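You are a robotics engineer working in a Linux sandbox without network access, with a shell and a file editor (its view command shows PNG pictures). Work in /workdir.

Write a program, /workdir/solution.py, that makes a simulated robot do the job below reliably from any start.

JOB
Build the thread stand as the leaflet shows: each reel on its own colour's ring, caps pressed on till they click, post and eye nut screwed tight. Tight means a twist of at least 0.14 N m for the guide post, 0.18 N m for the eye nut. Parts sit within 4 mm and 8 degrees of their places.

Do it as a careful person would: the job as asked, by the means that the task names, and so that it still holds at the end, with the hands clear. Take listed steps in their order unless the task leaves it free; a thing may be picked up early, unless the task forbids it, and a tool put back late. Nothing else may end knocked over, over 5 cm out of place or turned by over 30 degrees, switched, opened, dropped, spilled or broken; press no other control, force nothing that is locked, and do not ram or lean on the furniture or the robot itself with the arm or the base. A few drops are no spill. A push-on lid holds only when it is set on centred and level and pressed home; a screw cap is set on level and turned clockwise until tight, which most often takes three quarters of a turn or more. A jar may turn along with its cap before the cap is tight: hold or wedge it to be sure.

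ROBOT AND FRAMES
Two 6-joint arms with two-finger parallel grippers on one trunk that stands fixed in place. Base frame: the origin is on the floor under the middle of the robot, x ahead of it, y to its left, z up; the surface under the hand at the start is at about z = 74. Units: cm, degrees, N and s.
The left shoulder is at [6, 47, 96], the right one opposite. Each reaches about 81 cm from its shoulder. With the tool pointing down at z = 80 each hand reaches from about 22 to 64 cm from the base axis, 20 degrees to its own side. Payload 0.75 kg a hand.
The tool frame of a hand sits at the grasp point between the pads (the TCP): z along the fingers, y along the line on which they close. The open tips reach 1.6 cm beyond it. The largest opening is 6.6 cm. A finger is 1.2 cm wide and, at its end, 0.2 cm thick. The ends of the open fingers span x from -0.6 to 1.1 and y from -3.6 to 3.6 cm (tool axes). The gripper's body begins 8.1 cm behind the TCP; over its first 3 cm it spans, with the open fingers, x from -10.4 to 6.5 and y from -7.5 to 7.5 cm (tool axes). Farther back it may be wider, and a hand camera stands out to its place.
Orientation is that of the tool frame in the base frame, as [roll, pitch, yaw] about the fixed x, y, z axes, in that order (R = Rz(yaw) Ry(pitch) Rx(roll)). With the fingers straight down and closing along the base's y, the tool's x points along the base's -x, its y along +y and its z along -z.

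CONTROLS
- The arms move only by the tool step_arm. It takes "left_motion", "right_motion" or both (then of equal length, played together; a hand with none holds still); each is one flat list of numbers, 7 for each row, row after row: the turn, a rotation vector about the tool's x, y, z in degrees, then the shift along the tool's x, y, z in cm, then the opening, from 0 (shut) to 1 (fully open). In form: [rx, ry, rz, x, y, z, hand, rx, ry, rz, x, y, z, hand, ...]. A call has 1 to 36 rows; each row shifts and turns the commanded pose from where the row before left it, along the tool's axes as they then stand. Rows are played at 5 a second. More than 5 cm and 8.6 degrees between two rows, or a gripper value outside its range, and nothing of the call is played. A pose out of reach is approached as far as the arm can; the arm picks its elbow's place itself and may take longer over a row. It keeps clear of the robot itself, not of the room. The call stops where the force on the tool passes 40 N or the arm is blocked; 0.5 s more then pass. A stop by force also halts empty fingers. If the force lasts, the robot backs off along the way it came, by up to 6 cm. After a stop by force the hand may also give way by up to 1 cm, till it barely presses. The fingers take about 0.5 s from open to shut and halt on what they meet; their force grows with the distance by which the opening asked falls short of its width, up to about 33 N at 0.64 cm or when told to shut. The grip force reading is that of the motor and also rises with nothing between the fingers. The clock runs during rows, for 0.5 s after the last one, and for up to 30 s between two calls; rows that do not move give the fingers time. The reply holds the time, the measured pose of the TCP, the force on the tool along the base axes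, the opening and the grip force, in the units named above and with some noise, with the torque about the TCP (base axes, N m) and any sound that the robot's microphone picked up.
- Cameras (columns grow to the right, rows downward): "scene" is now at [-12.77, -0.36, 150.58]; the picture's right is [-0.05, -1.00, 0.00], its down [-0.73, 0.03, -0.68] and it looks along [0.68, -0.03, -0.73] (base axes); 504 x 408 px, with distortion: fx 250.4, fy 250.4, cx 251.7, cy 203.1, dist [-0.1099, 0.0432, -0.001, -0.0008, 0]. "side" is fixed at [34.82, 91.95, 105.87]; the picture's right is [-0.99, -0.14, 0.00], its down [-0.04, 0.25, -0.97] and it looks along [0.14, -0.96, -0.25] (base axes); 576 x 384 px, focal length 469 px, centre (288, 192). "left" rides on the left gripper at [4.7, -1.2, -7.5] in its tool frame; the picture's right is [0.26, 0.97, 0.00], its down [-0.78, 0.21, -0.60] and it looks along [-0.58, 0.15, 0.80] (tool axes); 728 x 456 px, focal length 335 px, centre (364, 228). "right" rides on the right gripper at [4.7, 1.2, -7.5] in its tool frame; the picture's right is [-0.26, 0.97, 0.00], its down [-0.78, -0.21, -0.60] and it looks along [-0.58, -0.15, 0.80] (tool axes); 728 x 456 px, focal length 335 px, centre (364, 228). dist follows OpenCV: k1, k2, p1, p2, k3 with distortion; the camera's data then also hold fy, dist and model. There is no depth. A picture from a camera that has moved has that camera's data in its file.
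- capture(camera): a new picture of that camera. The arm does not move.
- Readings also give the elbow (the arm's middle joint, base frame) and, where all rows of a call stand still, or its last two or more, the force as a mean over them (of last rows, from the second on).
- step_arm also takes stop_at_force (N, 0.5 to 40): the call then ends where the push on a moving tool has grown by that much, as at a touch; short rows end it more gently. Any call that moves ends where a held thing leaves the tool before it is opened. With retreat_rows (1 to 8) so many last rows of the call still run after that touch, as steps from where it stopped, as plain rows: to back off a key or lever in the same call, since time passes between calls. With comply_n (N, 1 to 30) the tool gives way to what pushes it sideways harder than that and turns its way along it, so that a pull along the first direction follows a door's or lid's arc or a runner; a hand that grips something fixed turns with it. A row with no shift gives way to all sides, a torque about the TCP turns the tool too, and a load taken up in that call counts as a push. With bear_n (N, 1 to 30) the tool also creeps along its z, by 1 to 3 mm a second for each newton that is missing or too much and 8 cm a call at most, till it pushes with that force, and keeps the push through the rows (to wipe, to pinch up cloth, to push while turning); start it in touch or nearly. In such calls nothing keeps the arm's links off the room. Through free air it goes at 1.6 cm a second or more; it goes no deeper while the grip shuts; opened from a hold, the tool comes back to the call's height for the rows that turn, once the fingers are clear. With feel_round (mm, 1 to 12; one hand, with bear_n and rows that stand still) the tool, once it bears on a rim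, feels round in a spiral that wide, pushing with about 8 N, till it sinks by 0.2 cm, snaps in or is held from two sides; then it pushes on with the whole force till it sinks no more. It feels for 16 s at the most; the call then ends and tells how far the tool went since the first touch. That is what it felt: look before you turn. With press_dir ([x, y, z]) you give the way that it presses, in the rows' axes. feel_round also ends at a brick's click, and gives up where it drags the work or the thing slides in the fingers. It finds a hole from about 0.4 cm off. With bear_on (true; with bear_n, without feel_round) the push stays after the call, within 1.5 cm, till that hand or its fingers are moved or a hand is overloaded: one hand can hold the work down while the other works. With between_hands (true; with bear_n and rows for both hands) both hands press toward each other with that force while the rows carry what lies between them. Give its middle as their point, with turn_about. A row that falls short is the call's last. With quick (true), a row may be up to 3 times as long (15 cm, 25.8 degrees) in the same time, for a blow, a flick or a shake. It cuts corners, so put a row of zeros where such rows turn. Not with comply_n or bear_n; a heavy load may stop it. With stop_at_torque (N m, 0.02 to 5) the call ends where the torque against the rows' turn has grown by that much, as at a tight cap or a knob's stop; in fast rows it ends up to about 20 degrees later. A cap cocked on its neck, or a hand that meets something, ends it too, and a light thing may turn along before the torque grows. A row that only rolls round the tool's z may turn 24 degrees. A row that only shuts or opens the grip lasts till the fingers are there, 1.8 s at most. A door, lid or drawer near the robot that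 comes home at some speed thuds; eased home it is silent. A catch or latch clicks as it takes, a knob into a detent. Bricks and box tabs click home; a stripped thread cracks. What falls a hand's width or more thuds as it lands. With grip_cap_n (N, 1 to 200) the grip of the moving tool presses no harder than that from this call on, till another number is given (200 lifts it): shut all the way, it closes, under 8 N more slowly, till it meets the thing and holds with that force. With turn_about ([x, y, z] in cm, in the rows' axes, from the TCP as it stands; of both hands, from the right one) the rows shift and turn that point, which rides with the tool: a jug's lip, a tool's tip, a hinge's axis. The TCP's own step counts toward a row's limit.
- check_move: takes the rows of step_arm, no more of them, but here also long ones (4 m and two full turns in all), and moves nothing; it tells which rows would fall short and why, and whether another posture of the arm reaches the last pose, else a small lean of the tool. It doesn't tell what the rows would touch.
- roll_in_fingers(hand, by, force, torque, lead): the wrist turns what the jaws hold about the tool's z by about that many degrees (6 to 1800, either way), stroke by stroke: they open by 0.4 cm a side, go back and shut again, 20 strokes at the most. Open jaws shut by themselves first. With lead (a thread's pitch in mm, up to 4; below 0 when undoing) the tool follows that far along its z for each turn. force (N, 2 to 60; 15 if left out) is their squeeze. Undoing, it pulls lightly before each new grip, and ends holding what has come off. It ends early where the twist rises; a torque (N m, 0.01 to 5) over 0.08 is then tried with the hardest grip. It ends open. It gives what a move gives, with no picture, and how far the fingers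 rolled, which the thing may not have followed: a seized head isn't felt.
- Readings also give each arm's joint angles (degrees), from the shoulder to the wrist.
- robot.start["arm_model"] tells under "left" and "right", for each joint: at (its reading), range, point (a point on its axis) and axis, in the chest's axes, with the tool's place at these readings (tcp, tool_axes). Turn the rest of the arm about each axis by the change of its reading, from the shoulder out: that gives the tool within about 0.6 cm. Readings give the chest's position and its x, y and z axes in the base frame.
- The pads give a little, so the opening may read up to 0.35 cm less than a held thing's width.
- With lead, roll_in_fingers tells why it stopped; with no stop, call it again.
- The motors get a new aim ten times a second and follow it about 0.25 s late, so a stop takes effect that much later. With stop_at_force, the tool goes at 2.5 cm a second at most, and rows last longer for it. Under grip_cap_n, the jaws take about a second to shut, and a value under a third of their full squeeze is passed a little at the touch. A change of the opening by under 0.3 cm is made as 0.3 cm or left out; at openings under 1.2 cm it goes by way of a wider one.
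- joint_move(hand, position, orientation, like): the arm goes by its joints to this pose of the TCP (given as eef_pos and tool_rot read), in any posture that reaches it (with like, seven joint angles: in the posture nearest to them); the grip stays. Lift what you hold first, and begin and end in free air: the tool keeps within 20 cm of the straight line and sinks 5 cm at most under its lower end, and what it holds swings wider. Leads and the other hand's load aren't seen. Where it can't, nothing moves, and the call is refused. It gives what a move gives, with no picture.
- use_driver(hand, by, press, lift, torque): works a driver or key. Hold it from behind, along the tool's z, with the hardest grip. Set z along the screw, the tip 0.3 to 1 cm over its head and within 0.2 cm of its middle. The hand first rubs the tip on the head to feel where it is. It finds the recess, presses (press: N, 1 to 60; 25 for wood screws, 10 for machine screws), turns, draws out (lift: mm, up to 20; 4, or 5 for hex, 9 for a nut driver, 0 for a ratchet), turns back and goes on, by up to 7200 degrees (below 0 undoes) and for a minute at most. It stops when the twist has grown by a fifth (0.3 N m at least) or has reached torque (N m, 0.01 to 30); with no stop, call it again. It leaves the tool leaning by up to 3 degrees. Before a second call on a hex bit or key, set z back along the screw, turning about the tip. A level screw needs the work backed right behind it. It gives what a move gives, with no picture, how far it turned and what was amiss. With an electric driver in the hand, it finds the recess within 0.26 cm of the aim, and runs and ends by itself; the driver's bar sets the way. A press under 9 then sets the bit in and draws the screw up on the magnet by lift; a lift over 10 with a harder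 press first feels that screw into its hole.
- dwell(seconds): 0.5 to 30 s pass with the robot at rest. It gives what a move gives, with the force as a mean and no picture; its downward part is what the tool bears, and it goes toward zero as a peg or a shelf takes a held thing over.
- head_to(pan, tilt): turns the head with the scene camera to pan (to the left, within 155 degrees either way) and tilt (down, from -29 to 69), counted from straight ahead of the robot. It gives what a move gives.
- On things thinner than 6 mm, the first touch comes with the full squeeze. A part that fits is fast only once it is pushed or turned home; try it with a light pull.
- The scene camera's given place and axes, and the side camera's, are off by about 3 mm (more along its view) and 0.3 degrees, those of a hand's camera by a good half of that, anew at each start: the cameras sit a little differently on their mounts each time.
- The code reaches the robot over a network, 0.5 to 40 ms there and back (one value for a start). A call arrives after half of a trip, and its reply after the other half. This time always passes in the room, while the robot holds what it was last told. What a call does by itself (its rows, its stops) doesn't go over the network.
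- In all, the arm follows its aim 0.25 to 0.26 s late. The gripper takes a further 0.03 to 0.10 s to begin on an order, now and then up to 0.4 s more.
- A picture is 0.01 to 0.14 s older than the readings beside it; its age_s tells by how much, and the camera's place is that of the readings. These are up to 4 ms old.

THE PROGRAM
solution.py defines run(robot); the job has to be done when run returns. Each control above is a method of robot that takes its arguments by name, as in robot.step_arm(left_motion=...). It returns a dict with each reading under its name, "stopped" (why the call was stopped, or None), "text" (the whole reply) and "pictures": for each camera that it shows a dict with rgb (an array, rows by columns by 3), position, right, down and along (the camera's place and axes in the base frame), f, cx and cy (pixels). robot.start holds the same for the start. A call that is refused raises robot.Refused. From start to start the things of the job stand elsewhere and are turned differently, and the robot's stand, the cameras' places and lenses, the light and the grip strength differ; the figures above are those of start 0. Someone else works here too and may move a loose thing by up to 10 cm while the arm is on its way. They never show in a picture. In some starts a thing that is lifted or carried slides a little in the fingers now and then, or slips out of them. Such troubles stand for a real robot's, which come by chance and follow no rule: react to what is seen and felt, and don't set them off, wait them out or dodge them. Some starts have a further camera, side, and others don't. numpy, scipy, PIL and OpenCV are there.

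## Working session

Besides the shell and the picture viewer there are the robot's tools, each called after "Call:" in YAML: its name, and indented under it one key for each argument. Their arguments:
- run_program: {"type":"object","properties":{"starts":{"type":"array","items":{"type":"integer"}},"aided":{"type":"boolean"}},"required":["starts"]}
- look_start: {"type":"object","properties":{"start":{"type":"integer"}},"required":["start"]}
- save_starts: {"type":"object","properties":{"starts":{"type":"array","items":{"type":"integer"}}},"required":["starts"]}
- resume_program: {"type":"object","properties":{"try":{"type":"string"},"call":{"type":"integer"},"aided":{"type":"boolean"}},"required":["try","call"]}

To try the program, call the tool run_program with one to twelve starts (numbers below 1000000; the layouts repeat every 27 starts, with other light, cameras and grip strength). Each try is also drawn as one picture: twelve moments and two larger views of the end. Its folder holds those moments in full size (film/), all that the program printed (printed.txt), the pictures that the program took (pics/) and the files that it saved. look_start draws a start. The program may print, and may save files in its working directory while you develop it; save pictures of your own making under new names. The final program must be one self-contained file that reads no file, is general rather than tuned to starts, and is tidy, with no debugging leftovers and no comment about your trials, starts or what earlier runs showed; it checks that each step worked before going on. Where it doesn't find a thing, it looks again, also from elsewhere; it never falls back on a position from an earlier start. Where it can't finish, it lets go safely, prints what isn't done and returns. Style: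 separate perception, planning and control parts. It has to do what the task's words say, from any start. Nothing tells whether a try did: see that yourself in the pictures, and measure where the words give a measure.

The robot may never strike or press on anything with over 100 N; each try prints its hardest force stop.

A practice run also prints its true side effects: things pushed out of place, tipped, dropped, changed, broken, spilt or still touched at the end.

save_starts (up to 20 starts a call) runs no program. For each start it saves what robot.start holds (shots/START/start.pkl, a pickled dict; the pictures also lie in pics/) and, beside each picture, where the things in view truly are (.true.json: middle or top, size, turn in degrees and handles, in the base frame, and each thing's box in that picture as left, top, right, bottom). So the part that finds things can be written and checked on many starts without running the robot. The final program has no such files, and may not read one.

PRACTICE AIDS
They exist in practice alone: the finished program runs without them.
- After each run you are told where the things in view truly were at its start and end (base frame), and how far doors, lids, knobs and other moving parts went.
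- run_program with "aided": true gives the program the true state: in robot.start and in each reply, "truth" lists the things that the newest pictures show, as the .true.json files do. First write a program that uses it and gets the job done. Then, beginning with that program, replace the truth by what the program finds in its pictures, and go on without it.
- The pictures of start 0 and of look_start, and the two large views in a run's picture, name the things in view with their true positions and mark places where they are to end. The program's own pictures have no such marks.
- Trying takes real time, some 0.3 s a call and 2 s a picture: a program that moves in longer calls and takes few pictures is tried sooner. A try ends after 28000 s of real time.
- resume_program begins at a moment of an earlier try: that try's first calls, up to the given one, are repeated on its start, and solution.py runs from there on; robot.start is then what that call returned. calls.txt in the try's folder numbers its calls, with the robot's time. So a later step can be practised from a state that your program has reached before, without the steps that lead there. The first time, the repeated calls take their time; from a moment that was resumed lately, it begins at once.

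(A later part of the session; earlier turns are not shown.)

```bash
cd /workdir; cat src/g_loose.py src/h_plan.py
```

```text
# Each kind of part: its shape, its tone against the felt (brightness, red over green and
# blue over green, all as logarithms), and how much that varies.
KINDS = {
    "spindle": (SPINDLE, (-0.1, 0.17, -0.3), (0.45, 0.08, 0.14)),
    "green": (REEL, (-1.6, -0.9, -1.1), (0.7, 0.4, 0.45)),
    "blue": (REEL, (-1.6, -0.55, 1.0), (0.7, 0.35, 0.4)),
    "silver": (REEL, (-0.95, -0.1, 0.12), (0.36, 0.1, 0.1)),
    "teal": (REEL, (-1.6, -1.6, 0.18), (0.7, 0.7, 0.25)),
    "cap": (CAP, (0.45, -0.03, 0.07), (0.2, 0.07, 0.09)),
    "post": (POST, (-0.6, -0.15, 0.25), (0.7, 0.12, 0.14)),
    "disc": (DISC, (-0.55, 0.9, 0.0), (0.5, 0.35, 0.25)),
    "nut": (NUT, (-0.8, 0.27, -0.75), (0.6, 0.14, 0.27)),
}
WOOD_TONE = np.array([-0.22, 0.18, -0.22])
TONE_AXES = np.array([[1 / 3, 1, 0], [1 / 3, -1, -1], [1 / 3, 0, 1]])

# The tilts of its axis, in degrees, at which a shape rests on a flat floor and against an edge.
TILTS = {SPINDLE: ((0, 90), (80, 100)), REEL: ((0, 90), (70,)), CAP: ((0, 90), (20, 38)),
         POST: ((0, 88), (80, 96)), DISC: ((0,), (15, 30)), NUT: ((0, 90, 114), (25, 70))}
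STEADY = {SPINDLE: (0, 90), REEL: (0, 90, 180), CAP: (0, 90, 180), POST: (0, 88), DISC: (0, 90, 180), NUT: (0,)}


def likely_axes(shape, on_edge):
    """The ways in which a loose part may lie."""
    flat, leaning = TILTS[shape]
    step = min(20, 60 / shape.length)
    axes = [UP]
    for tilt in flat[1:] + leaning * on_edge:
        turn = 180 if tilt == 90 and shape in (REEL, CAP) else 360
        axes += list((rot_z(np.radians(np.arange(0, turn, step))) @ rot_y(np.radians(tilt)))[..., 2])
    return axes


class Search(Plan):
    """Looks for loose parts in a region of a picture."""

    def __init__(self, view, bench, centre, half, cell, on_base=False):
        super().__init__(view, centre, half, (Bench.BASE_TOP if on_base else Bench.FELT) + 1, cell)
        self.bench, self.on_base = bench, on_base
        self.colours = np.exp(self.tone)
        pixels = view.project(self.points)
        self.seen = np.all((pixels > 2) & (pixels < np.array(view.rgb.shape[1::-1]) - 3), -1)
        self.clear = self.seen.copy()
        for solid in view.own + bench.screens():
            covered = self.seen & self.cover(solid.dots(1.0) if isinstance(solid, Part) or solid in view.own else solid.corners)
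            self.clear &= ~covered
            self.seen[covered] = ~solid.hides(self.points[covered], view.at)
        tone = self.tone @ TONE_AXES
        ground = tone - WOOD_TONE * (bench.mat.inside(view.on_level(pixels, Bench.FELT)) < 0)[..., None]
        felt = np.median(ground[self.clear], 0) if self.clear.any() else np.zeros(3)
        light = np.clip(128 + 100 * (ground[..., 0] - felt[0]) * self.clear, 0, 255).astype(np.uint8)
        light = (cv2.medianBlur(light, 2 * int(4 / cell) + 1) - 128.0) / 100
        felt = felt + light[..., None] * [1, 0, 0]
        self.tone = tone - felt
        self.headroom = np.log(263) - felt[..., 0]
        self.ground = np.abs((ground - felt) / [0.3, 0.1, 0.12]).max(-1) < 1

    @functools.lru_cache(16)
    def paint(self, kind):
        """How well each cell has the kind's colour, from 0 to 1."""
        _, tone, spread = KINDS[kind]
        off = (self.tone - tone) / spread
        if kind == "cap":
            off[..., 0] = np.minimum(self.tone[..., 0] / np.clip(self.headroom / 0.8, 0.3, 1) - tone[0], 0) / spread[0]
        return (np.exp(-0.5 * np.square(np.square(off).sum(-1) / 2.2)) * self.seen).astype(np.float32)

    def edges(self):
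        """For each of eight directions, where an edge runs that way."""
        colours = cv2.GaussianBlur(self.colours, (0, 0), 0.7)
        down, right = np.gradient(colours, axis=(0, 1))
        maps = []
        for c, s, _ in level(np.arange(8) * np.pi / 8):
            sharp = np.linalg.norm(c * right - s * down, axis=2) - 1.5 * np.linalg.norm(c * down + s * right, axis=2)
            sharp = np.maximum(sharp, 0) / (4 + 0.02 * colours.mean(2))
            maps.append(np.where(self.seen, cv2.dilate(sharp / (sharp + 1), np.ones((3, 3))), 0.3))
        return np.array(maps, np.float32)

    def spots(self, kind, most=6):
        """Places with the kind's colour and bare ground round them, the likeliest first."""
        shape = KINDS[kind][0]
        r = np.linalg.norm(self.kernel(4.5), axis=-1)
        paint = self.paint(kind) * self.clear
        score = self.contrast(paint, r < 0.85 * shape.radius, (r > 3.3) & (r < 4.5))
        bare = cv2.blur((self.ground | ~self.clear).astype(np.float32), r.shape)
        score *= np.clip(bare / 0.6, 0, 1) ** 2
        spots = []
        while len(spots) < most and score.max() > 0.12:
            value, at = self.peak(score)
            apart = np.linalg.norm(self.points - at, axis=-1)
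            blob = paint * (apart < max(shape.radius, shape.length / 2) + 0.6)
            spots.append((value, np.tensordot(blob, self.points, 2) / blob.sum()))
            score[apart < max(2.2 * shape.radius, shape.length / 2)] = 0
        return spots

    def guesses(self, kind, near, reach):
        """Slide the part, lying in each likely way, to where its lines and its colour
        agree best with the picture, at most `reach` from a place.  The best come first."""
        shape, n = KINDS[kind][0], int(reach / self.cell)
        layers = np.pad(np.vstack([self.edges, [self.paint(kind)]]), ((0, 0), (n, n), (n, n)))
        windows = sliding_window_view(layers, (2 * n + 1,) * 2, (1, 2))
        on_edge = not self.on_base and abs(self.bench.mat.inside(near)) < reach + max(shape.radius, shape.length / 2)
        flat = Bench.BASE_TOP if self.on_base else Bench.FELT if self.bench.mat.inside(near) > 0 else Bench.TABLE
        found = []
        for axis in likely_axes(shape, int(on_edge)):
            part = Part(shape, near, axis, kind)
            part.at[2] = part.resting(Bench.FELT - 0.4 if on_edge else flat)
            points, tangents = part.lines(self.view.at, 0.3)
            ahead = self.cells(points + 0.01 * tangents) - self.cells(points)
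            ways = np.round(np.arctan2(ahead[:, 1], ahead[:, 0]) * 8 / np.pi).astype(int) % 8
            lines, skin = (np.clip(np.round(self.cells(p)).astype(int), 0, np.array(self.seen.shape) - 1).T
                           for p in (points, part.dots(0.8)))
            score = windows[(ways, *lines)].mean(0) * (0.3 + np.minimum(windows[(8, *skin)].mean(0), 0.6))
            shift = np.subtract(np.unravel_index(score.argmax(), score.shape), n) * self.cell
            ray = part.at + np.r_[shift, 0] - self.view.at
            if on_edge:
                floor = Bench.TABLE if self.bench.mat.inside(self.view.at + ray) < -0.5 else Bench.FELT
                ray *= (part.resting(floor) - self.view.at[2]) / ray[2]
            part.at = self.view.at + ray
            found.append((score.max(), part))
        return [part for _, part in sorted(found, key=lambda entry: -entry[0])]

    def match(self, part):
        """How well a part's outline agrees with the patch of its colour, from 0 to 1."""
        paint = self.paint(part.kind)
        inside = self.cover(part.dots(0.4)) & self.seen
        near = cv2.dilate(inside.astype(np.uint8), np.ones((int(2.0 / self.cell),) * 2)) > 0
        total, stray = paint[inside].sum(), paint[near & ~inside & self.clear].sum()
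        return min(1, total / (0.3 * inside.sum() + 1)) * (0.4 + 0.6 * total / (total + stray + 1))


def hollow(cap, views):
    """How much darker the middle of a cap's face is than the rest of it, for the face
    that the views show best, and whether that is the cap's top."""
    view = max(views, key=lambda v: abs(unit(v.at - cap.at) @ cap.axis))
    top = (view.at - cap.at) @ cap.axis > 0
    height = CAP.length / 2 * (1 if top else -1)
    middle, rim = (view.sample(view.project(cap.at + circle(r, height, 16)[0] @ cap.rot.T)).mean(1) for r in (0.17, 0.75))
    return 1 - np.percentile(middle, 30) / np.median(rim), top


def colour_of(reel, views):
    """Which of the four colours a reel's thread has."""
    tones = []
    for view in views:
        facing = unit(np.cross(reel.axis, np.cross(view.at - reel.at, reel.axis)))
        points = reel.at + np.linspace(-1.9, 1.9, 9)[:, None] * reel.axis + REEL.radius * facing
        tones += list(np.log(view.sample(view.project(points[:, None]))[view.shows(points), 0] + 8) @ TONE_AXES)
    hue = np.median(tones, 0)[1:] if tones else np.zeros(2)
    return min(Base.COLOURS, key=lambda kind: np.linalg.norm((hue - KINDS[kind][1][1:]) / np.sqrt(KINDS[kind][2][1:])))


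def rested(part, bench, eye):
    """The part at rest on a flat floor, moved there along the line of sight; None if it
    seems to be propped on something."""
    tilt = angle_between(part.axis, UP)
    steady = min(np.radians(STEADY[part.shape]), key=lambda other: abs(other - tilt))
    floors = np.unique(bench.floor(part.dots(1.0)))
    if part.shape is NUT and tilt > 0.8:
        steady = tilt
    flat = Part(part.shape, part.at, (rot_z(math.atan2(*part.axis[1::-1])) @ rot_y(steady))[:, 2], part.kind)
    sink = min(part.at[2] - flat.resting(floors), key=abs)
    if abs(sink) > 1.2 or len(floors) > 1 and (abs(steady - tilt) > 0.12 or abs(sink) > 0.3):
        return None
    flat.at -= sink * (eye - part.at) / (eye - part.at)[2]
    return flat


def follow_up(part, views, bench, spread=0.4):
    """The fit of a part that should be about where it was.  It is taken to rest on a flat
    floor unless the pictures clearly show otherwise."""
    screens = bench.screens(part)
    best = Fit(copy.copy(part), views, screens, [spread, spread, 0.25, 0.08, 0.08, 0.08], (12, 8, 5, 3, 2))
    least = best.support - 0.12
    for start in (part, best.thing):
        flat = rested(start, bench, views[-1].at)
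        if flat:
            tilt = 0.08 if flat.shape is NUT and flat.axis[2] < 0.9 else 0.002
            Fit(flat, views, screens, [spread, spread, 0.02, tilt, tilt, 0.1], (12, 8, 5))
            fit = Fit(flat, views, screens, [0.1, 0.1, 0.1, tilt, tilt, 0.05], (3, 2))
            if fit.support > least:
                best, least = fit, fit.support + 0.02
    return best


def identify(kind, views, bench, near, reach, on_base=False):
    """How well, from 0 to 1, a part of this kind explains what the pictures show near a place, and that part."""
    half = reach + 3.2 + KINDS[kind][0].length / 2
    searches = [Search(view, bench, near[:2], (half, half), 0.1, on_base) for view in views]

    def scored(fit):
        return fit.support * np.mean([s.match(fit.thing) for s in searches]) * min(1, fit.count / 40), fit.thing

    options = []
    for search in searches:
        for part in search.guesses(kind, near, reach)[:4]:
            Fit(part, [search.view], bench.screens(), [0.3, 0.3, 0.2, 0.15, 0.15, 0.15], (5, 3))
            options.append(scored(Fit(part, views, bench.screens(), [0.5, 0.5, 0.5, 0.2, 0.2, 0.2], (10, 6, 4, 3, 2))))
    score, part = scored(follow_up(max(options, key=lambda option: option[0])[1], views, bench, 0.2))
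    if part.shape is CAP:
        darker, top = hollow(part, views)
        if top == (darker > 0.1):
            part = Part(CAP, part.at, -part.axis, kind)
    sunk = part.resting(bench.floor(part.dots(1.0)).min()) - part.at[2] > 0.5
    return 0 if sunk or part.shape is REEL and colour_of(part, views) != kind else score, part


def strips(shape, feet, axes, views, screens):
    """For each way that a slender part might stand, how clearly a strip of its width
    stands out there in the pictures, from 0 to 1."""
    heights = np.linspace(0.22, 0.78, 9) * shape.length
    radii = np.interp(heights - shape.length / 2, *shape.outline[1:-1].T[::-1])
    middles = feet[:, None] + heights[:, None] * axes[:, None]
    total, count = 0, 3
    for view in views:
        across = unit(np.cross(axes[:, None], middles - view.at))
        blur = 1.5 * np.linalg.norm(middles - view.at, axis=-1) / view.focal + 0.12
        tones = [np.log(view.sample(view.project(middles + sign * (radii + out * blur)[..., None] * across)) + 8)
                 for sign in (1, -1) for out in (1, -1)]
        steps = np.minimum(*(np.linalg.norm(tones[k] - tones[k + 1], axis=-1) for k in (0, 2)))
        alike = np.linalg.norm(tones[0] - tones[2], axis=-1)
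        shown = view.shows(middles.reshape(-1, 3), screens).reshape(steps.shape)
        total += (shown * np.tanh(steps / (0.15 + 0.3 * alike))).sum(1)
        count += shown.sum(1)
    return total / count


def find_standing(shape, views, bench, foot, reach):
    """The best fit of a slender part that stands upright near a place or leans on its foot there."""
    x, y = grid(*[np.arange(-reach, reach, 0.25)] * 2)
    upright = np.c_[foot[0] + x, foot[1] + y, 0 * x]
    upright[:, 2] = bench.floor(upright)
    x, y = grid(*[np.arange(-0.4, 0.41, 0.02)] * 2)
    feet = np.vstack([upright, np.tile(foot, (len(x), 1))])
    axes = np.vstack([np.tile(UP, (len(upright), 1)), unit(np.c_[x, y, 1 + 0 * x])])
    scores, fits = strips(shape, feet, axes, views, bench.screens()), []
    middles = feet + shape.length / 2 * axes
    for _ in range(4):
        best = scores.argmax()
        fits.append(follow_up(Part(shape, middles[best], axes[best], shape.name), views, bench))
        scores[np.linalg.norm(middles - middles[best], axis=1) < 1] = 0
    return max(fits, key=lambda fit: fit.support * fit.clear)


def seen_in(seat, views):
    """The best fit of a part in a seat, be it home or not."""
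    fits = [Fit(seat.filled(lift), views, seat.bench.screens(seat.part), [0.15, 0.15, 0.25, 0.03, 0.03, 0.001], (8, 5, 3, 2))
            for lift in np.arange(0, min(seat.depth, 1.5), 0.4)]
    return max(fits, key=lambda fit: fit.support - 0.1 * abs(fit.thing.at[2] - seat.filled().at[2]))


def held_in(view, held, doubt):
    """Where a part is between the fingers, in the tool frame.  It is taken to be within
    `doubt` of where it was, unless the picture clearly shows that it has slid."""
    p, R = view.chain.pose(view.q)

    def fit(x, z, pitch, spread, reaches):
        part = Part(held.shape, Gripper.PAD + [x, 0, z] + rot_y(pitch) @ (held.at - Gripper.PAD),
                    rot_y(pitch) @ held.axis, held.kind).placed(p, R)
        return Fit(part, [view], [], spread * np.array([1, 0.5, 1, 0.2, 0.25, 0.2]), reaches, R)

    best = fit(0, 0, 0, doubt, (8, 5, 3, 2) if doubt > 0.1 else (3, 2))
    least = best.support + 0.08
    for start in itertools.product((0, -0.4, 0.4), (0, -0.4, 0.4), (0, -0.2, 0.2)):
        other = fit(*start, 0.25, (12, 8, 5, 3, 2))
        if other.support > least:
            best, least = other, other.support + 0.03
        if best.support > 0.55:
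            break
    return best.thing.placed(-R.T @ p, R.T) if best.support > 0.3 else held


# =============================================================================
# Planning
# =============================================================================

class Room:
    """The height of what stands on the table, for telling where a hand is free."""

    CELL = 0.2
    CORNER = np.array([0.0, -80.0])
    SIZE = (500, 800)

    def __init__(self, solids):
        self.height = np.full(self.SIZE, Bench.TABLE, np.float32)
        self.widened = {}
        for solid in solids:
            if isinstance(solid, Part):
                dots = solid.dots(0.12)
                np.maximum.at(self.height, self.cells(dots), dots[:, 2])
                continue
            rows, columns = self.cells(solid.corners)
            span = np.s_[rows.min():rows.max() + 1, columns.min():columns.max() + 1]
            xy = self.CORNER + (np.moveaxis(np.mgrid[span], 0, -1) + 0.5) * self.CELL
            roofs = solid.planes[solid.planes[:, 2] > 0.01]
            top = (-(xy @ roofs[:, :2].T + roofs[:, 3]) / roofs[:, 2]).min(-1)
            under = solid.gap(np.dstack([xy, top])) < 0.01
            self.height[span] = np.maximum(self.height[span], top * under)

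    def cells(self, points):
        cell = ((points[..., :2] - self.CORNER) / self.CELL).astype(np.int32)
        return np.clip(cell[..., 0], 0, self.SIZE[0] - 1), np.clip(cell[..., 1], 0, self.SIZE[1] - 1)

    def above(self, points, margin):
        """How high the points are above all that is within `margin` sideways."""
        size = 2 * round(margin / self.CELL) + 1
        if size not in self.widened:
            self.widened[size] = cv2.dilate(self.height, cv2.getStructuringElement(cv2.MORPH_ELLIPSE, (size, size)))
        return points[..., 2] - self.widened[size][self.cells(points)]

    def clearance(self, chain, q, opening, margin, held=None):
        """How far the hand could sink from each of these joint vectors."""
        p, R = chain.pose(q)
        blades, rest = Gripper.dots(round(opening, 1))
        if held is not None:
            blades = np.vstack([blades, held.dots(0.6)])
        elbow, wrist, _, _ = chain.ideal_links(q + chain.error[:6])
        forearm = wrist[:, None] + np.linspace(0, 0.7, 8)[:, None] * (elbow - wrist)[:, None]
        return np.min([self.above(p[:, None] + blades @ inverse(R), margin).min(1),
                       self.above(p[:, None] + rest @ inverse(R), margin + 0.8).min(1) - 0.4,
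                       self.above(forearm, 5).min(1) - 5], 0)


def rising(chain, q, height, step=2.0):
    """Joint vectors that take the tool straight up from q, as far as it gets; at the
    end of its reach it leans to get higher."""
    p, R = chain.pose(q)
    rises = np.linspace(0, height, int(height / step) + 2)
    leans = np.radians(sorted(np.arange(-30, 40, 1.5), key=abs))
    turns = exp_rot(leans[:, None] * unit(np.cross(p - chain.shoulder, UP))) @ R
    paths = chain.solve(p + rises[:, None, None] * UP, turns)
    good = chain.slack(paths) > min(0.02, chain.slack(q) - 0.001)
    return paths[np.arange(len(rises)), good.argmax(1)][np.logical_and.accumulate(good.any(1))]


def turning(R, point, at, angle, sink=0.0, step=7.6):
    """Tool poses, `step` degrees apart, that turn from R clockwise about the upright through
    `at`, with a point of the tool staying on it and sinking by `sink`."""
    share = np.linspace(0, 1, int(abs(angle) / np.radians(step)) + 2)[1:]
    R = rot_z(-angle * share) @ R
    return at - sink * share[:, None] * UP - R @ point, R


def between(chain, q0, q1):
    """Joint vectors from q0 to q1, closer together at both ends."""
    p, R = chain.ideal_pose(np.linspace(q0, q1, 9))
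    steps = np.maximum(np.linalg.norm(np.diff(p, axis=0), axis=1) / 3.6,
                       np.linalg.norm(log_rot(inverse(R[:-1]) @ R[1:]), axis=1) / np.radians(7))
    t = np.linspace(0, 1, int(max(8 * steps.max(), np.abs(q1 - q0).max() / np.radians(8))) + 4)
    return q0 + (t - 0.08 * np.sin(2 * np.pi * t))[:, None] * (q1 - q0)


def route(chain, room, q0, q1, opening, held, margin):
    """The lowest way up from q0, across, and down to q1, as three legs; None if there is none."""
    def free(path):
        fine = np.vstack([path, (path[1:] + path[:-1]) / 2])
        return room.clearance(chain, fine, opening, margin, held).min() > margin

    rises = (0, 1.5, 3, 5, 7, 10, 13, 17, 22)
    ups = [[leg for leg in (rising(chain, q, h) for h in rises) if free(leg[-1:])] for q in (q0, q1)]
    for up, down in sorted(itertools.product(*ups), key=lambda legs: sum(chain.pose(leg[-1])[0][2] for leg in legs)):
        across = between(chain, up[-1], down[-1])
        if free(across):
            return up, across, down[::-1]
    return None


SIGHT = np.array([-0.34, 0.0, 0.94])    # the way from a hand's camera through the gap between its fingers


def viewpoints(chain, room, point, distances, margin, leans=(-30, -15, 0, 15, 30, 42)):
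    """Joint vectors from which the hand's camera has the point in plain sight."""
    heading, lean, distance = grid(np.radians(np.arange(0, 360, 15)), np.radians(leans), distances)
    R = tool_rot(heading, lean)
    sight = unit(SIGHT - [0, chain.eye_at[1] / 9, 0])
    eye = point - distance[:, None] * (R @ sight)
    p = eye - R @ chain.eye_at
    q = chain.solve(p, R)
    good = chain.slack(q) > 0.05
    good[good] = room.clearance(chain, q[good], Gripper.WIDEST, margin) > margin
    return q[good]


def effort(q0, q1):
    return np.abs((q1 - q0) * [2.5, 2, 1.5, 1, 1, 0.8]).max(-1) + 0.2 * np.abs(q1 - q0).sum(-1)


def unlike(choices, first, count):
    """So many of the joint vectors as differ most, in an order that is quick to go through."""
    chosen = [first]
    for _ in range(count):
        apart = np.linalg.norm((choices[:, None] - np.array(chosen)) * [2, 2, 2, 1, 1.5, 0.8], axis=-1).min(1)
        chosen.append(choices[apart.argmax()])
    tour = [chosen.pop(0)]
    while chosen:
        tour.append(chosen.pop(int(effort(tour[-1], np.array(chosen)).argmin())))
    return tour[1:]
```

```bash
cd /workdir; cat src/i_grasp.py
```

```text
# For each shape: the stretch of its length that gives the pads a hold, and where to aim them.
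BANDS = {SPINDLE: ((1.6, 6.6), (3.3, 4.3, 5.4)), REEL: ((0.8, 5.0), (1.6, 2.9, 4.2)),
         CAP: ((0.06, 1.05), np.linspace(0.05, 1.05, 7)), DISC: ((0.12, 0.75), (0.45, 0.6, 0.75, 0.9)),
         NUT: ((0.08, 1.18), (0.55, 0.75, 0.95, 1.15)), POST: ((10.7, 13.4), (11.5, 12.3))}
SPINS = rot_z(np.radians(np.arange(0, 360, 10)))
ELBOW_ROOM = 1.5    # how much wider than a part the fingers open round it


def opening_for(shape):
    return 2 * shape.radius + ELBOW_ROOM


class Holds:
    """Ways to hold a shape, each as the part's middle and axes in the tool frame.  The
    part's axis always lies midway between the fingers, at some pitch to them."""

    def __init__(self, parts):
        self.parts = parts
        self.at, self.rot = np.array([p.at for p in parts]), np.array([p.rot for p in parts])
        self.pitch = np.arccos(np.clip(-self.rot[:, 2, 2], -1, 1))
        shape = parts[0].shape
        band, step = np.linspace(*BANDS[shape][0], 40, retstep=True)
        points = self.at[:, None] + (band - shape.length / 2)[:, None] * self.rot[:, None, :, 2]
        cover = np.clip(Gripper.on_pad(points), 0, 0.45).sum(1) * step
        self.cost = 1.5 * np.square(np.maximum(1 - cover / 0.33, 0))

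    @classmethod
    @functools.cache
    def all(cls, shape):
        parts = []
        for pitch, height, deep in zip(*grid(np.radians(np.arange(-180, 180, 6)), BANDS[shape][1], (0.4, 0.75))):
            axis = np.array([-math.sin(pitch), 0, -math.cos(pitch)])
            part = Part(shape, Gripper.PAD - deep * UP - (height - shape.length / 2) * axis, axis)
            if (deep < 0.5 or abs(axis[0]) > 0.5) and min(b.gap(part.dots(1.0)).min() for b in Gripper.BODY) > 1:
                parts.append(part)
        return cls([part for part, cost in zip(parts, cls(parts).cost) if cost < 0.9])


def stances(chain, room, part, holds, rise=4.0, push=0.0, spins=len(SPINS)):
    """For each hold, the cost of the best way to have the hand on the part where it is, to
    push it down and to rise from there, and the joints for it.  Only so many `spins` of the
    hand about the part's axis are checked against the room."""
    R = part.rot @ SPINS @ inverse(holds.rot)[:, None]
    p = part.at - np.einsum("nsij,nj->nsi", R, holds.at)
    cost, q = np.full(R.shape[:2], np.inf), np.zeros((*R.shape[:2], 6))
    good = (R[..., 2, 2] < -0.5) & (np.abs(R[..., 2, 1]) < 0.58)
    q[good] = chain.solve(p[good], R[good])
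    slack = np.minimum(chain.slack(q[good]), chain.slack(chain.solve(p[good] + rise * UP, R[good])))
    askew = (R[good][..., 2] * level(q[good][:, 0] + np.pi / 2)).sum(1)     # a push then twists the soft forearm
    cost[good] = (np.where(slack > 0.04, np.maximum(0.6 - 3 * slack, 0), np.inf) + 3 * R[good][:, 2, 1] ** 2
                  + 0.5 * (1 + R[good][:, 2, 2]) + 0.05 * np.square(q[good][:, [3, 5]]).sum(1)
                  + np.square(np.maximum(chain.stretch(q[good]) - 57, 0) / 3) + np.square(askew * push / 10))
    good = np.isfinite(cost) & (cost <= np.sort(cost, 1)[:, spins - 1:spins])
    cost[~good] = np.inf
    if good.any():
        tight, wide = (room.clearance(chain, q[good], opening_for(part.shape), margin) for margin in (0.2, 0.8))
        cramped = 1.2 * np.square(np.maximum(1 - tight / 0.4, 0)) + 0.6 * (wide < 0) + 4 * (tight < 0.05)
        cost[good] += np.where(tight > -0.3, cramped, np.inf)
    best = cost.argmin(1)
    return cost[np.arange(len(best)), best], q[np.arange(len(best)), best]


def seat_stances(chain, room, seat, holds):
    """As `stances`, for a seat; also gives which way up the part goes, as 1 or -1."""
    options = []
    for sign in (1, -1)[:1 + (seat.shape is REEL)]:
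        part = seat.filled()
        part.rot = frame_about(sign * UP)
        cost, q = stances(chain, room, part, holds, seat.depth + 2.5, seat.push)
        pitch = holds.pitch if sign > 0 else np.pi - holds.pitch
        if seat.shape in (POST, NUT):
            cost = cost + np.where(pitch < 0.06, 0, 0.8) + (6 if seat.shape is POST else 20) * pitch ** 2
        else:
            cost = cost + (0.3 if seat.shape is REEL else 1.5) * pitch ** 2
        if seat.shape is SPINDLE:
            cost = cost + 0.15 * np.linalg.norm(holds.at - SPINDLE.length / 2 * holds.rot[..., 2] - Gripper.PAD, axis=1)
        options.append((cost, q, np.full(len(cost), sign)))
    best = np.argmin([cost for cost, _, _ in options], 0)
    return [np.array(values)[best, np.arange(len(best))] for values in zip(*options)]


def rest_spots(bench, room, chains, avoid=None):
    """Free places on the mat, or else beside it: two that suit each arm and two that both can share."""
    x, y = grid(np.arange(-11.5, 12), np.arange(-46.5, 47))
    spots = bench.mat.at + np.c_[x, y, 0 * x] @ bench.mat.rot.T
    spots[:, 2] = bench.floor(spots)
    spots = spots[(room.above(spots, 4.4) > -0.3) & (np.abs(bench.mat.inside(spots)) > 3.4) & (np.abs(spots[:, 1]) < 48)]
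    if avoid:
        spots = spots[avoid(spots) < -4.4]
    apart = np.array([np.linalg.norm((spots - chain.shoulder)[:, :2], axis=1) for chain in chains])
    awkward = 4.0 * (room.above(spots, 7) < -0.3) + 4.0 * (room.above(spots, 11) < -5) + 9.0 * (bench.mat.inside(spots) < 0)
    chosen = []
    for cost in (apart.max(0), *(np.abs(far - 47) for far in apart)):
        for _ in range(2):
            free = np.all([np.linalg.norm(spots - spot, axis=1) > 6 for spot in chosen] + [np.isfinite(cost)], 0)
            if free.any():
                chosen.append(spots[free][(cost + awkward)[free].argmin()])
    return chosen


class Relay:
    """Plans how a part gets to its goal: at once, or by being set down and taken anew,
    by the same hand or the other.  With no seat, the goal is any free place to rest."""

    def __init__(self, chains, bench, part, seat=None, avoid=None):
        self.chains, self.seat, self.holds = chains, seat, Holds.all(part.shape)
        self.room = Room(bench.solids(part))
        self.spots = rest_spots(bench, self.room, chains, avoid)
        self.rests, self.onward = [], np.zeros(0)
        self.cost = np.tile(self.holds.cost, (len(chains), 1))
        for arm, axis in seat.holds if seat else ():
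            self.cost[arm] += 0.5 * (self.holds.rot[..., 2] @ axis > 0.998)
        self.ahead = np.array([seat_stances(chain, self.room, seat, self.holds)[0] if seat
                               else np.full(len(self.holds.cost), np.inf) for chain in chains])

    def add_rests(self):
        """Work out, for each way to set the part down, what it costs from there on."""
        shape = self.holds.parts[0].shape
        standing = {REEL: [UP, -UP], CAP: [UP, -UP], NUT: [UP], DISC: [UP]}.get(shape, [])
        lying = [] if shape is DISC else list(level(np.radians(np.arange(0, 360, 30))))
        for spot, axis in itertools.product(self.spots, standing + lying):
            self.rests.append(Part(shape, spot, axis))
            self.rests[-1].at[2] = self.rests[-1].resting(spot[2])
        costs = np.array([[stances(chain, self.room, rest, self.holds, spins=2)[0] for chain in self.chains]
                          for rest in self.rests])
        rolling = np.array([0.6 * (abs(rest.axis[2]) < 0.5) for rest in self.rests])
        direct = self.ahead
        for _ in range(3):
            taking = (costs + self.cost + self.ahead).min((1, 2)) + 1 if self.seat else 0
            self.onward = rolling + taking
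            self.ahead = np.minimum(direct, (costs + self.onward[:, None, None]).min(0))

    def first(self, part, direct=False):
        """How to take the part: the cost of all that follows, which arm, the hold and the joints."""
        cost, q = map(np.array, zip(*[stances(chain, self.room, part, self.holds) for chain in self.chains]))
        if (cost + self.cost + self.ahead).min() > 2.5 and self.spots and not self.rests and not direct:
            self.add_rests()
        total = cost + self.cost + self.ahead
        arm, hold = np.unravel_index(total.argmin(), total.shape)
        return total[arm, hold], arm, self.holds.parts[hold], q[arm, hold]

    def then(self, chain, held):
        """Where the held part goes next: the joints, and the rest or, for the seat, None."""
        holds = Holds([held])
        options = [(np.inf, None, None)]
        if self.seat:
            cost, q, _ = seat_stances(chain, self.room, self.seat, holds)
            options.append((cost[0], q[0], None))
        if min(option[0] for option in options) > 3 and self.spots and not self.rests:
            self.add_rests()
        for rest, onward in zip(self.rests, self.onward):
            if np.isfinite(onward):
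                cost, q = stances(chain, self.room, rest, holds)
                options.append((cost[0] + onward, q[0], rest))
        cost, q, rest = min(options, key=lambda option: option[0])
        return (q, rest) if np.isfinite(cost) else self.anyhow(chain, held)

    def anyhow(self, chain, held):
        """The joints and the place for setting the part down as nearly at rest as its hold allows."""
        heading, lean, spot = grid(np.radians(np.arange(0, 360, 30)), np.radians(np.arange(-42, 55, 6)), range(len(self.spots)))
        R = tool_rot(heading, lean)
        lowest = (held.dots(0.6) @ inverse(R))[..., 2].min(1)
        p = np.array(self.spots)[spot] - R @ held.at * [1, 1, 0] - lowest[:, None] * UP
        q = chain.solve(p, R)
        good = np.minimum(chain.slack(q), chain.slack(chain.solve(p + 4 * UP, R))) > 0.04
        good[good] = self.room.clearance(chain, q[good], opening_for(held.shape), 0.8) > 0
        if not good.any():
            raise Trouble(f"the {held.shape.name} can't be set down as it is held")
        askew = np.abs(np.arccos((R @ held.axis)[:, 2:]) - np.radians(STEADY[held.shape])).min(1)
        best = np.where(good, askew + 0.03 * np.abs(q[:, 3]), np.inf).argmin()
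        return q[best], held.placed(p[best], R[best])


def sweep_of(base, stops):
    """A function that tells how far inside the base's track through these stops points lie."""
    legs = [np.linspace(a, b, 12) for a, b in zip([base.at, *stops], stops)]
    bases = [Base(at, base.rot) for at in np.vstack(legs)]
    return lambda points: np.max([b.inside(points) for b in bases], 0)


def is_handy(at, chains, slack=0.0):
    """With the base there, can the right hand stand upright over it and the left one reach its holes?"""
    left, right = (np.linalg.norm((at - chain.shoulder)[:2]) for chain in chains)
    return right < 54.6 + slack and left < 66 + slack


def haul_plan(bench, chains):
    """Stops that take the base to a handy place, with few loose parts in the way."""
    base, best = bench.base, (np.inf, None)
    left, right = (chain.shoulder for chain in chains)
    fixed = np.vstack([s.dots(1.0) for s in bench.mat.solids()[1:] + [p for p in bench.loose if p.shape is POST]])
    others = [part.dots(1.0) for part in bench.loose if part.shape not in (POST, SPINDLE)]
    for x, y in zip(*grid(np.arange(33.0, 47), np.arange(-14.0, 3))):
        end = np.array([x, y, base.at[2]])
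        reach = np.linalg.norm((end - right)[:2])
        if not is_handy(end, chains) or bench.mat.inside(end) < 6.3:
            continue
        for stops in ([end], [np.r_[x, base.at[1:]], end], [np.r_[base.at[0], end[1:]], end]):
            sweep = sweep_of(base, stops)
            cost = (0.25 * np.linalg.norm((end - left)[:2]) + 0.3 * max(0, reach - 53) + 0.2 * len(stops)
                    + 0.2 * max(0, 8 - bench.mat.inside(end))
                    + 3 * max(0, sweep(fixed).max() - min(-2.5, base.inside(fixed).max() - 0.01))
                    + sum(sweep(dots).max() > -1.5 for dots in others))
            best = min(best, (cost, stops), key=lambda entry: entry[0])
    if best[1] is None:
        raise Trouble("the mat has no place for the base within the hands' reach")
    return best[1]


def in_the_way(bench, chains, stops):
    """The loose parts that the base would push on its way through these stops, or hem in
    at the last one once its reels are on; and a function that tells where they may not go."""
    sweep, end = sweep_of(bench.base, stops), Base(stops[-1], bench.base.rot)
    stand = end.solids() + [Part(REEL, end.hole(colour) + 4.3 * UP) for colour in Base.COLOURS]

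    def is_hemmed_in(part):
        room, holds = Room(bench.solids(part, bench.base, *bench.mounted()) + stand), Holds.all(part.shape)
        return min((stances(chain, room, part, holds)[0] + holds.cost).min() for chain in chains) > 1.6

    parts = [part for part in bench.loose if part.shape not in (POST, SPINDLE)
             and (sweep(part.dots(1.0)).max() > -1.5 or end.inside(part.at) > -6 and is_hemmed_in(part))]
    return parts, lambda points: np.maximum(sweep(points), end.inside(points) + 2.5)


def tool_for(held, part, R):
    """The tool pose, turned as little as can be from R, that has the held part where `part` is."""
    R = turn_onto(R @ held.axis, part.axis) @ R
    return part.at - R @ held.at, R


def standoff(chain, room, whole_room, q, opening, least, held=None):
    """The shift back from q to where the hand has its goal in view and a free straight way
    to it, or as nearly so as can be had."""
    p, R = chain.pose(q)
    up = unit(UP - R[2, 1] * R[:, 1])

    def fault(back):
        path = chain.solve(p + np.linspace(0.1, 1, 7)[:, None] * back, R)
        return (10 * max(0, 0.01 - chain.slack(path).min()) + max(0, -room.clearance(chain, path, opening, 0.2).min())
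                + 0.3 * max(0, 0.5 - whole_room.clearance(chain, path[-1:], opening, 0.8, held)[0]))

    shares, distances = grid((0.75, 0.4, 0, 1), least + np.arange(0, 5, 1.5))
    return min(distances[:, None] * unit(up - shares[:, None] * (up + R[:, 2])), key=fault)
```

```bash
cd /workdir; cat src/m_hand.py
```

```text
# =============================================================================
# Control
# =============================================================================

class Hand:
    """Moves one arm so that the real tool, not the read one, gets where it is sent."""

    FRICTION = np.radians([0.2, 0.6, 0.55, 0.3, 0.15, 0.4])   # how far a moving joint trails its aim
    RUN_UP = np.radians([0.2, 0.5, 0.5, 0.3, -0.5, 0.3])       # a move that is sure to free each joint
    STIFFNESS = np.array([43, 265, 227, 10.4, 37, 10.4])       # N m per radian

    def __init__(self, robot, side):
        self.robot, self.side = robot, side
        self.chain = Chain(robot.start, side)
        self.sag = np.zeros(6)          # aim minus reading, friction apart
        self.held = None                # the part between the fingers, in the tool frame
        self.clicked = False            # whether a push fit has been heard to go home
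        self.take(robot.start, rebase=True)
        self.opening = self.width

    @property
    def width(self):
        return self.reply[self.side + "_grip_width"]

    @property
    def force(self):
        return np.array(self.reply.get(self.side + "_mean force", self.reply[self.side + "_ft_force"]))

    @property
    def aim(self):
        """What the motors are told."""
        return self.chain.ideal_joints(*self.command)

    def pose(self):
        return self.chain.pose(self.q)

    def place(self, point):
        """Where a point of the tool is."""
        p, R = self.pose()
        return p + R @ point

    def has_part(self):
        """Are the fingers as far apart as the part that they should hold is wide?"""
        return self.held is not None and abs(self.width - 2 * self.held.shape.radius + 0.1) < 0.35

    def solids(self):
        """The whole arm, roughly."""
        elbow, wrist, _, _ = self.chain.ideal_links(self.q + self.chain.error[:6])
        hand = [block.placed(*self.pose()) for block in Gripper.fingers(self.width) + Gripper.BODY]
        return [link(self.chain.shoulder, elbow, 7), link(elbow, wrist, 5), *hand]

    def take(self, reply, rebase=False):
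        """Take in a reply's readings; after a stop the aim starts anew from them."""
        self.reply = reply
        self.clicked |= any(line.startswith("heard") and "snap" in line for line in reply["text"].splitlines())
        self.q = self.chain.ideal_joints(*tool_reading(reply, self.side))
        if rebase or reply["stopped"] or "out of reach" in reply["text"]:
            self.goal = self.q.copy()   # where the joints should be
            self.command = self.chain.ideal_pose(self.q)
            self.way = np.zeros(6)      # the way each joint moved last
            return False
        return True

    def look(self):
        picture = self.robot.capture(camera=self.side)["pictures"][self.side]
        R = picture_axes(picture) @ self.chain.eye_rot.T
        self.q = self.chain.ideal_joints(picture["position"] - R @ self.chain.eye_at, R)
        return HandView(picture, self.chain, self.q, self.width)

    def play(self, aims, rest=0, **options):
        """One row for each aim, more where a row would be too long.  Rows count in hundredths."""
        opening = min(1.0, max(0.0, self.opening / Gripper.WIDEST))
        rows, after, pace = [], [], 3 if options.get("quick") else 1
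        p, R = self.command
        for goal, axes in zip(*self.chain.ideal_pose(np.reshape(aims, (-1, 6)))):
            length = max(np.linalg.norm(goal - p) / 4.8, np.degrees(np.linalg.norm(log_rot(R.T @ axes))) / 8.4)
            for left in range(int(length / pace) + 1, 0, -1):
                turn, shift = np.round([np.degrees(log_rot(R.T @ axes)) / left, R.T @ (goal - p) / left], 2)
                p, R = p + R @ shift, R @ exp_rot(np.radians(turn))
                rows.append([*turn, *shift, opening])
                after.append((p, R))
        rows += [[0, 0, 0, 0, 0, 0, opening]] * rest
        after += [(p, R)] * rest
        for batch in np.array_split(np.arange(len(rows)), math.ceil(len(rows) / 36)):
            motion = [float(v) for k in batch for v in rows[k]]
            try:
                reply = self.robot.step_arm(**{self.side + "_motion": motion}, **options)
            except self.robot.Refused as refusal:
                raise Trouble(f"the {self.side} hand's move was refused: {refusal}") from refusal
            self.command = after[batch[-1]]
            if not self.take(reply):
                raise Trouble(f"the {self.side} hand stopped: {reply['stopped'] or 'out of reach'}")

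    def follow(self, path, rest=1, free=True, press=0.0, **options):
        """Go through these joint vectors, leading each joint by its friction.  With `press`,
        the shoulder bears down with at least so many newtons all the way."""
        aims, moved = [], np.zeros(6)
        for q in path:
            step = q - self.goal
            moved = np.where(step * moved >= 0, moved + step, step)
            self.way = np.clip(self.way + step / np.radians(0.05), -1, 1)
            self.goal = q.copy()
            aims.append(q + self.sag + self.FRICTION * self.way)
            if press:
                aims[-1][1] += self.FRICTION[1] * (1 - self.way[1]) + self.load(Gripper.PAD, -press * UP)[1]
        self.play(aims, rest, **options)
        if free:
            sure = np.abs(moved) > np.radians(1.0)
            self.sag = self.sag + np.clip(self.goal - self.q, -0.01, 0.01) * np.where(sure, 0.5, 0.0)

    def travel(self, room, q, margin):
        """Go to these joints over whatever is in the way.  False if no free way is found."""
        for gap in (margin, 0.7 * margin, 0.4 * margin):
            legs = route(self.chain, room, self.goal, q, max(self.opening, self.width), self.held, gap)
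            if legs:
                break
        else:
            return False
        legs = [leg for leg in legs if np.abs(leg[-1] - leg[0]).max() > 1e-3]
        if legs:
            self.follow(np.vstack(legs), free=False)
            for _ in range(2):
                miss = np.clip(self.goal - self.q, -0.04, 0.04)
                self.sag = self.sag + 0.8 * miss
                if np.linalg.norm(self.pose()[0] - self.chain.pose(self.goal)[0]) < 0.6:
                    break
                self.way = np.where(np.abs(miss) > 0.005, np.sign(miss), self.way)
                self.follow([self.goal], free=False)
        return True

    def line(self, p, R=None, step=2.5, **options):
        """Straight line of the TCP, `step` cm a row."""
        p0, R0 = self.chain.pose(self.goal)
        turn = log_rot(R0.T @ (R0 if R is None else R))
        n = int(max(np.linalg.norm(p - p0) / step, np.degrees(np.linalg.norm(turn)) / 7)) + 1
        t = np.arange(1, n + 1)[:, None] / n
        self.follow(self.joints_for(p0 + (p - p0) * t, R0 @ exp_rot(turn * t)), **options)

    def turn(self, point, angle, sink=0.0, press=0.0):
        """Turn clockwise about the upright through a point of the tool."""
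        p, R = self.chain.pose(self.goal)
        poses = turning(R, point, p + R @ point, angle, sink, 15)
        self.follow(self.joints_for(*poses), free=False, press=press, quick=bool(abs(angle) > 0.2))

    def joints_for(self, p, R):
        q = self.chain.solve(p, R)
        if np.min(self.chain.slack(q)) < min(0.0, self.chain.slack(self.goal)) - 0.12:
            raise Trouble(f"the {self.side} hand doesn't reach there")
        return q

    def trim(self, p, R, point, tolerance=0.05, height=0.2, slide=UP, tries=9):
        """Bring a point of the tool to where it is at the pose p, R, or up to `height` above
        or below that along `slide`.  Joints stick when they are sent only a little way, so
        each try backs off upward and comes anew.  True if it got there."""
        self.goal, sag = self.joints_for(p, R), self.sag
        for k in range(tries + 1):
            miss = p + R @ point - self.place(point)
            if np.linalg.norm(miss - slide * miss[2] / slide[2]) < tolerance * (1 + k / 6) and abs(miss[2]) < height:
                return True
            if k < tries:
                self.way = np.sign(self.RUN_UP)
                near, far = self.FRICTION * self.way, -self.FRICTION * self.way - self.RUN_UP
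                self.play(self.goal + self.sag + np.vstack([far, np.linspace(far, near, 3)]), 1)
                self.sag = np.clip(self.sag + 0.6 * (self.goal - self.q), sag - 0.015, sag + 0.015)
        self.sag = sag
        return False

    def dip(self, point):
        """How a point of the tool moves, per cm that it sinks, when the shoulder alone is lowered."""
        way = self.chain.jacobian(self.q, self.place(point))[:3, 1]
        return way / -way[2]

    def peck(self, point, z):
        """Take a point of the tool to that height, or against what is in the way, with a few
        newtons.  One joint alone does it, so that friction can't bend the way."""
        at = self.place(point)
        self.goal, self.way = self.q.copy(), np.sign(at[2] - z) * np.eye(6)[1]
        self.goal[1] += (z - at[2]) / self.chain.jacobian(self.q, at)[2, 1]
        aims = np.linspace(self.q, self.goal, 4)[1:] + self.sag + self.FRICTION * self.way
        self.play(aims, 1)

    def load(self, point, force):
        """The lead that the joints need to push with that force at a point of the tool."""
        return self.chain.jacobian(self.q, self.place(point))[:3].T @ force / 100 / self.STIFFNESS

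    def bear(self, point, z, force, done, step):
        """Take a point of the tool straight down toward that height, pushing harder
        where it sticks, until it stays with that force or `done` says so."""
        R = self.chain.pose(self.goal)[1]
        line, drift, push, stays = self.place(point)[:2], np.zeros(2), 0.0, 0
        for _ in range(int((self.place(point)[2] - z) / step) + 14):
            before = self.place(point)
            sink = np.clip(before[2] - z, 0.1, step)
            self.goal = self.joints_for(np.r_[line + drift, before[2] - sink] - R @ point, R)
            self.way = np.clip((self.goal - self.q) / np.radians(0.1), -1, 1)
            self.play([self.goal + self.sag + self.FRICTION * self.way + self.load(point, -push * UP)], 1)
            after = self.place(point)
            drift = np.clip(drift + 0.5 * (line - after[:2]), -0.3, 0.3)
            stuck = before[2] - after[2] < 0.4 * step
            stays = stays + 1 if stuck and push >= force else 0
            if done() or after[2] < z - 0.45 or stays > (after[2] > z + 0.2):
                break
            push = min(force, push + 4.0 * stuck)

    def draw(self, point, R, goal, tolerance):
        """Pull a gripped thing along until a point of the tool is at the goal."""
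        start = self.place(point)
        lead = np.zeros(3)
        for _ in range(int(np.linalg.norm(goal - start)) + 14):
            at = self.place(point)
            if np.linalg.norm((goal - at)[:2]) < tolerance:
                return
            along = unit(goal - start)
            ahead = start + along * min((at - start) @ along + 1.2, np.linalg.norm(goal - start))
            self.goal = self.chain.solve(ahead + lead - R @ point, R)
            self.play(np.linspace(self.aim, self.goal + self.sag, 3)[1:])
            lead = lead + 0.6 * (ahead - self.place(point)) * [1, 1, 0]
            if np.linalg.norm(lead) > 7:
                break
        raise Trouble("the thing that is being drawn is stuck")

    def relax(self):
        """Stop pushing, and stay."""
        self.goal, self.way = self.q.copy(), np.zeros(6)
        self.play([self.goal + self.sag], 1)

    def grip(self, opening, force=200):
        self.opening = opening
        self.play([], 4 if force > 30 else 7, grip_cap_n=force)
        return self.width

    def twist(self, count=1):
        """The torque with which the hand turns clockwise, the wrist's friction included, as
        the mean of so many readings."""
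        moments = [self.reply[self.side + "_moment"]]
        while len(moments) < count:
            self.play([], 1)
            moments.append(self.reply[self.side + "_moment"])
        return -np.mean(moments, 0) @ self.chain.ideal_pose(self.q)[1][:, 2]
```

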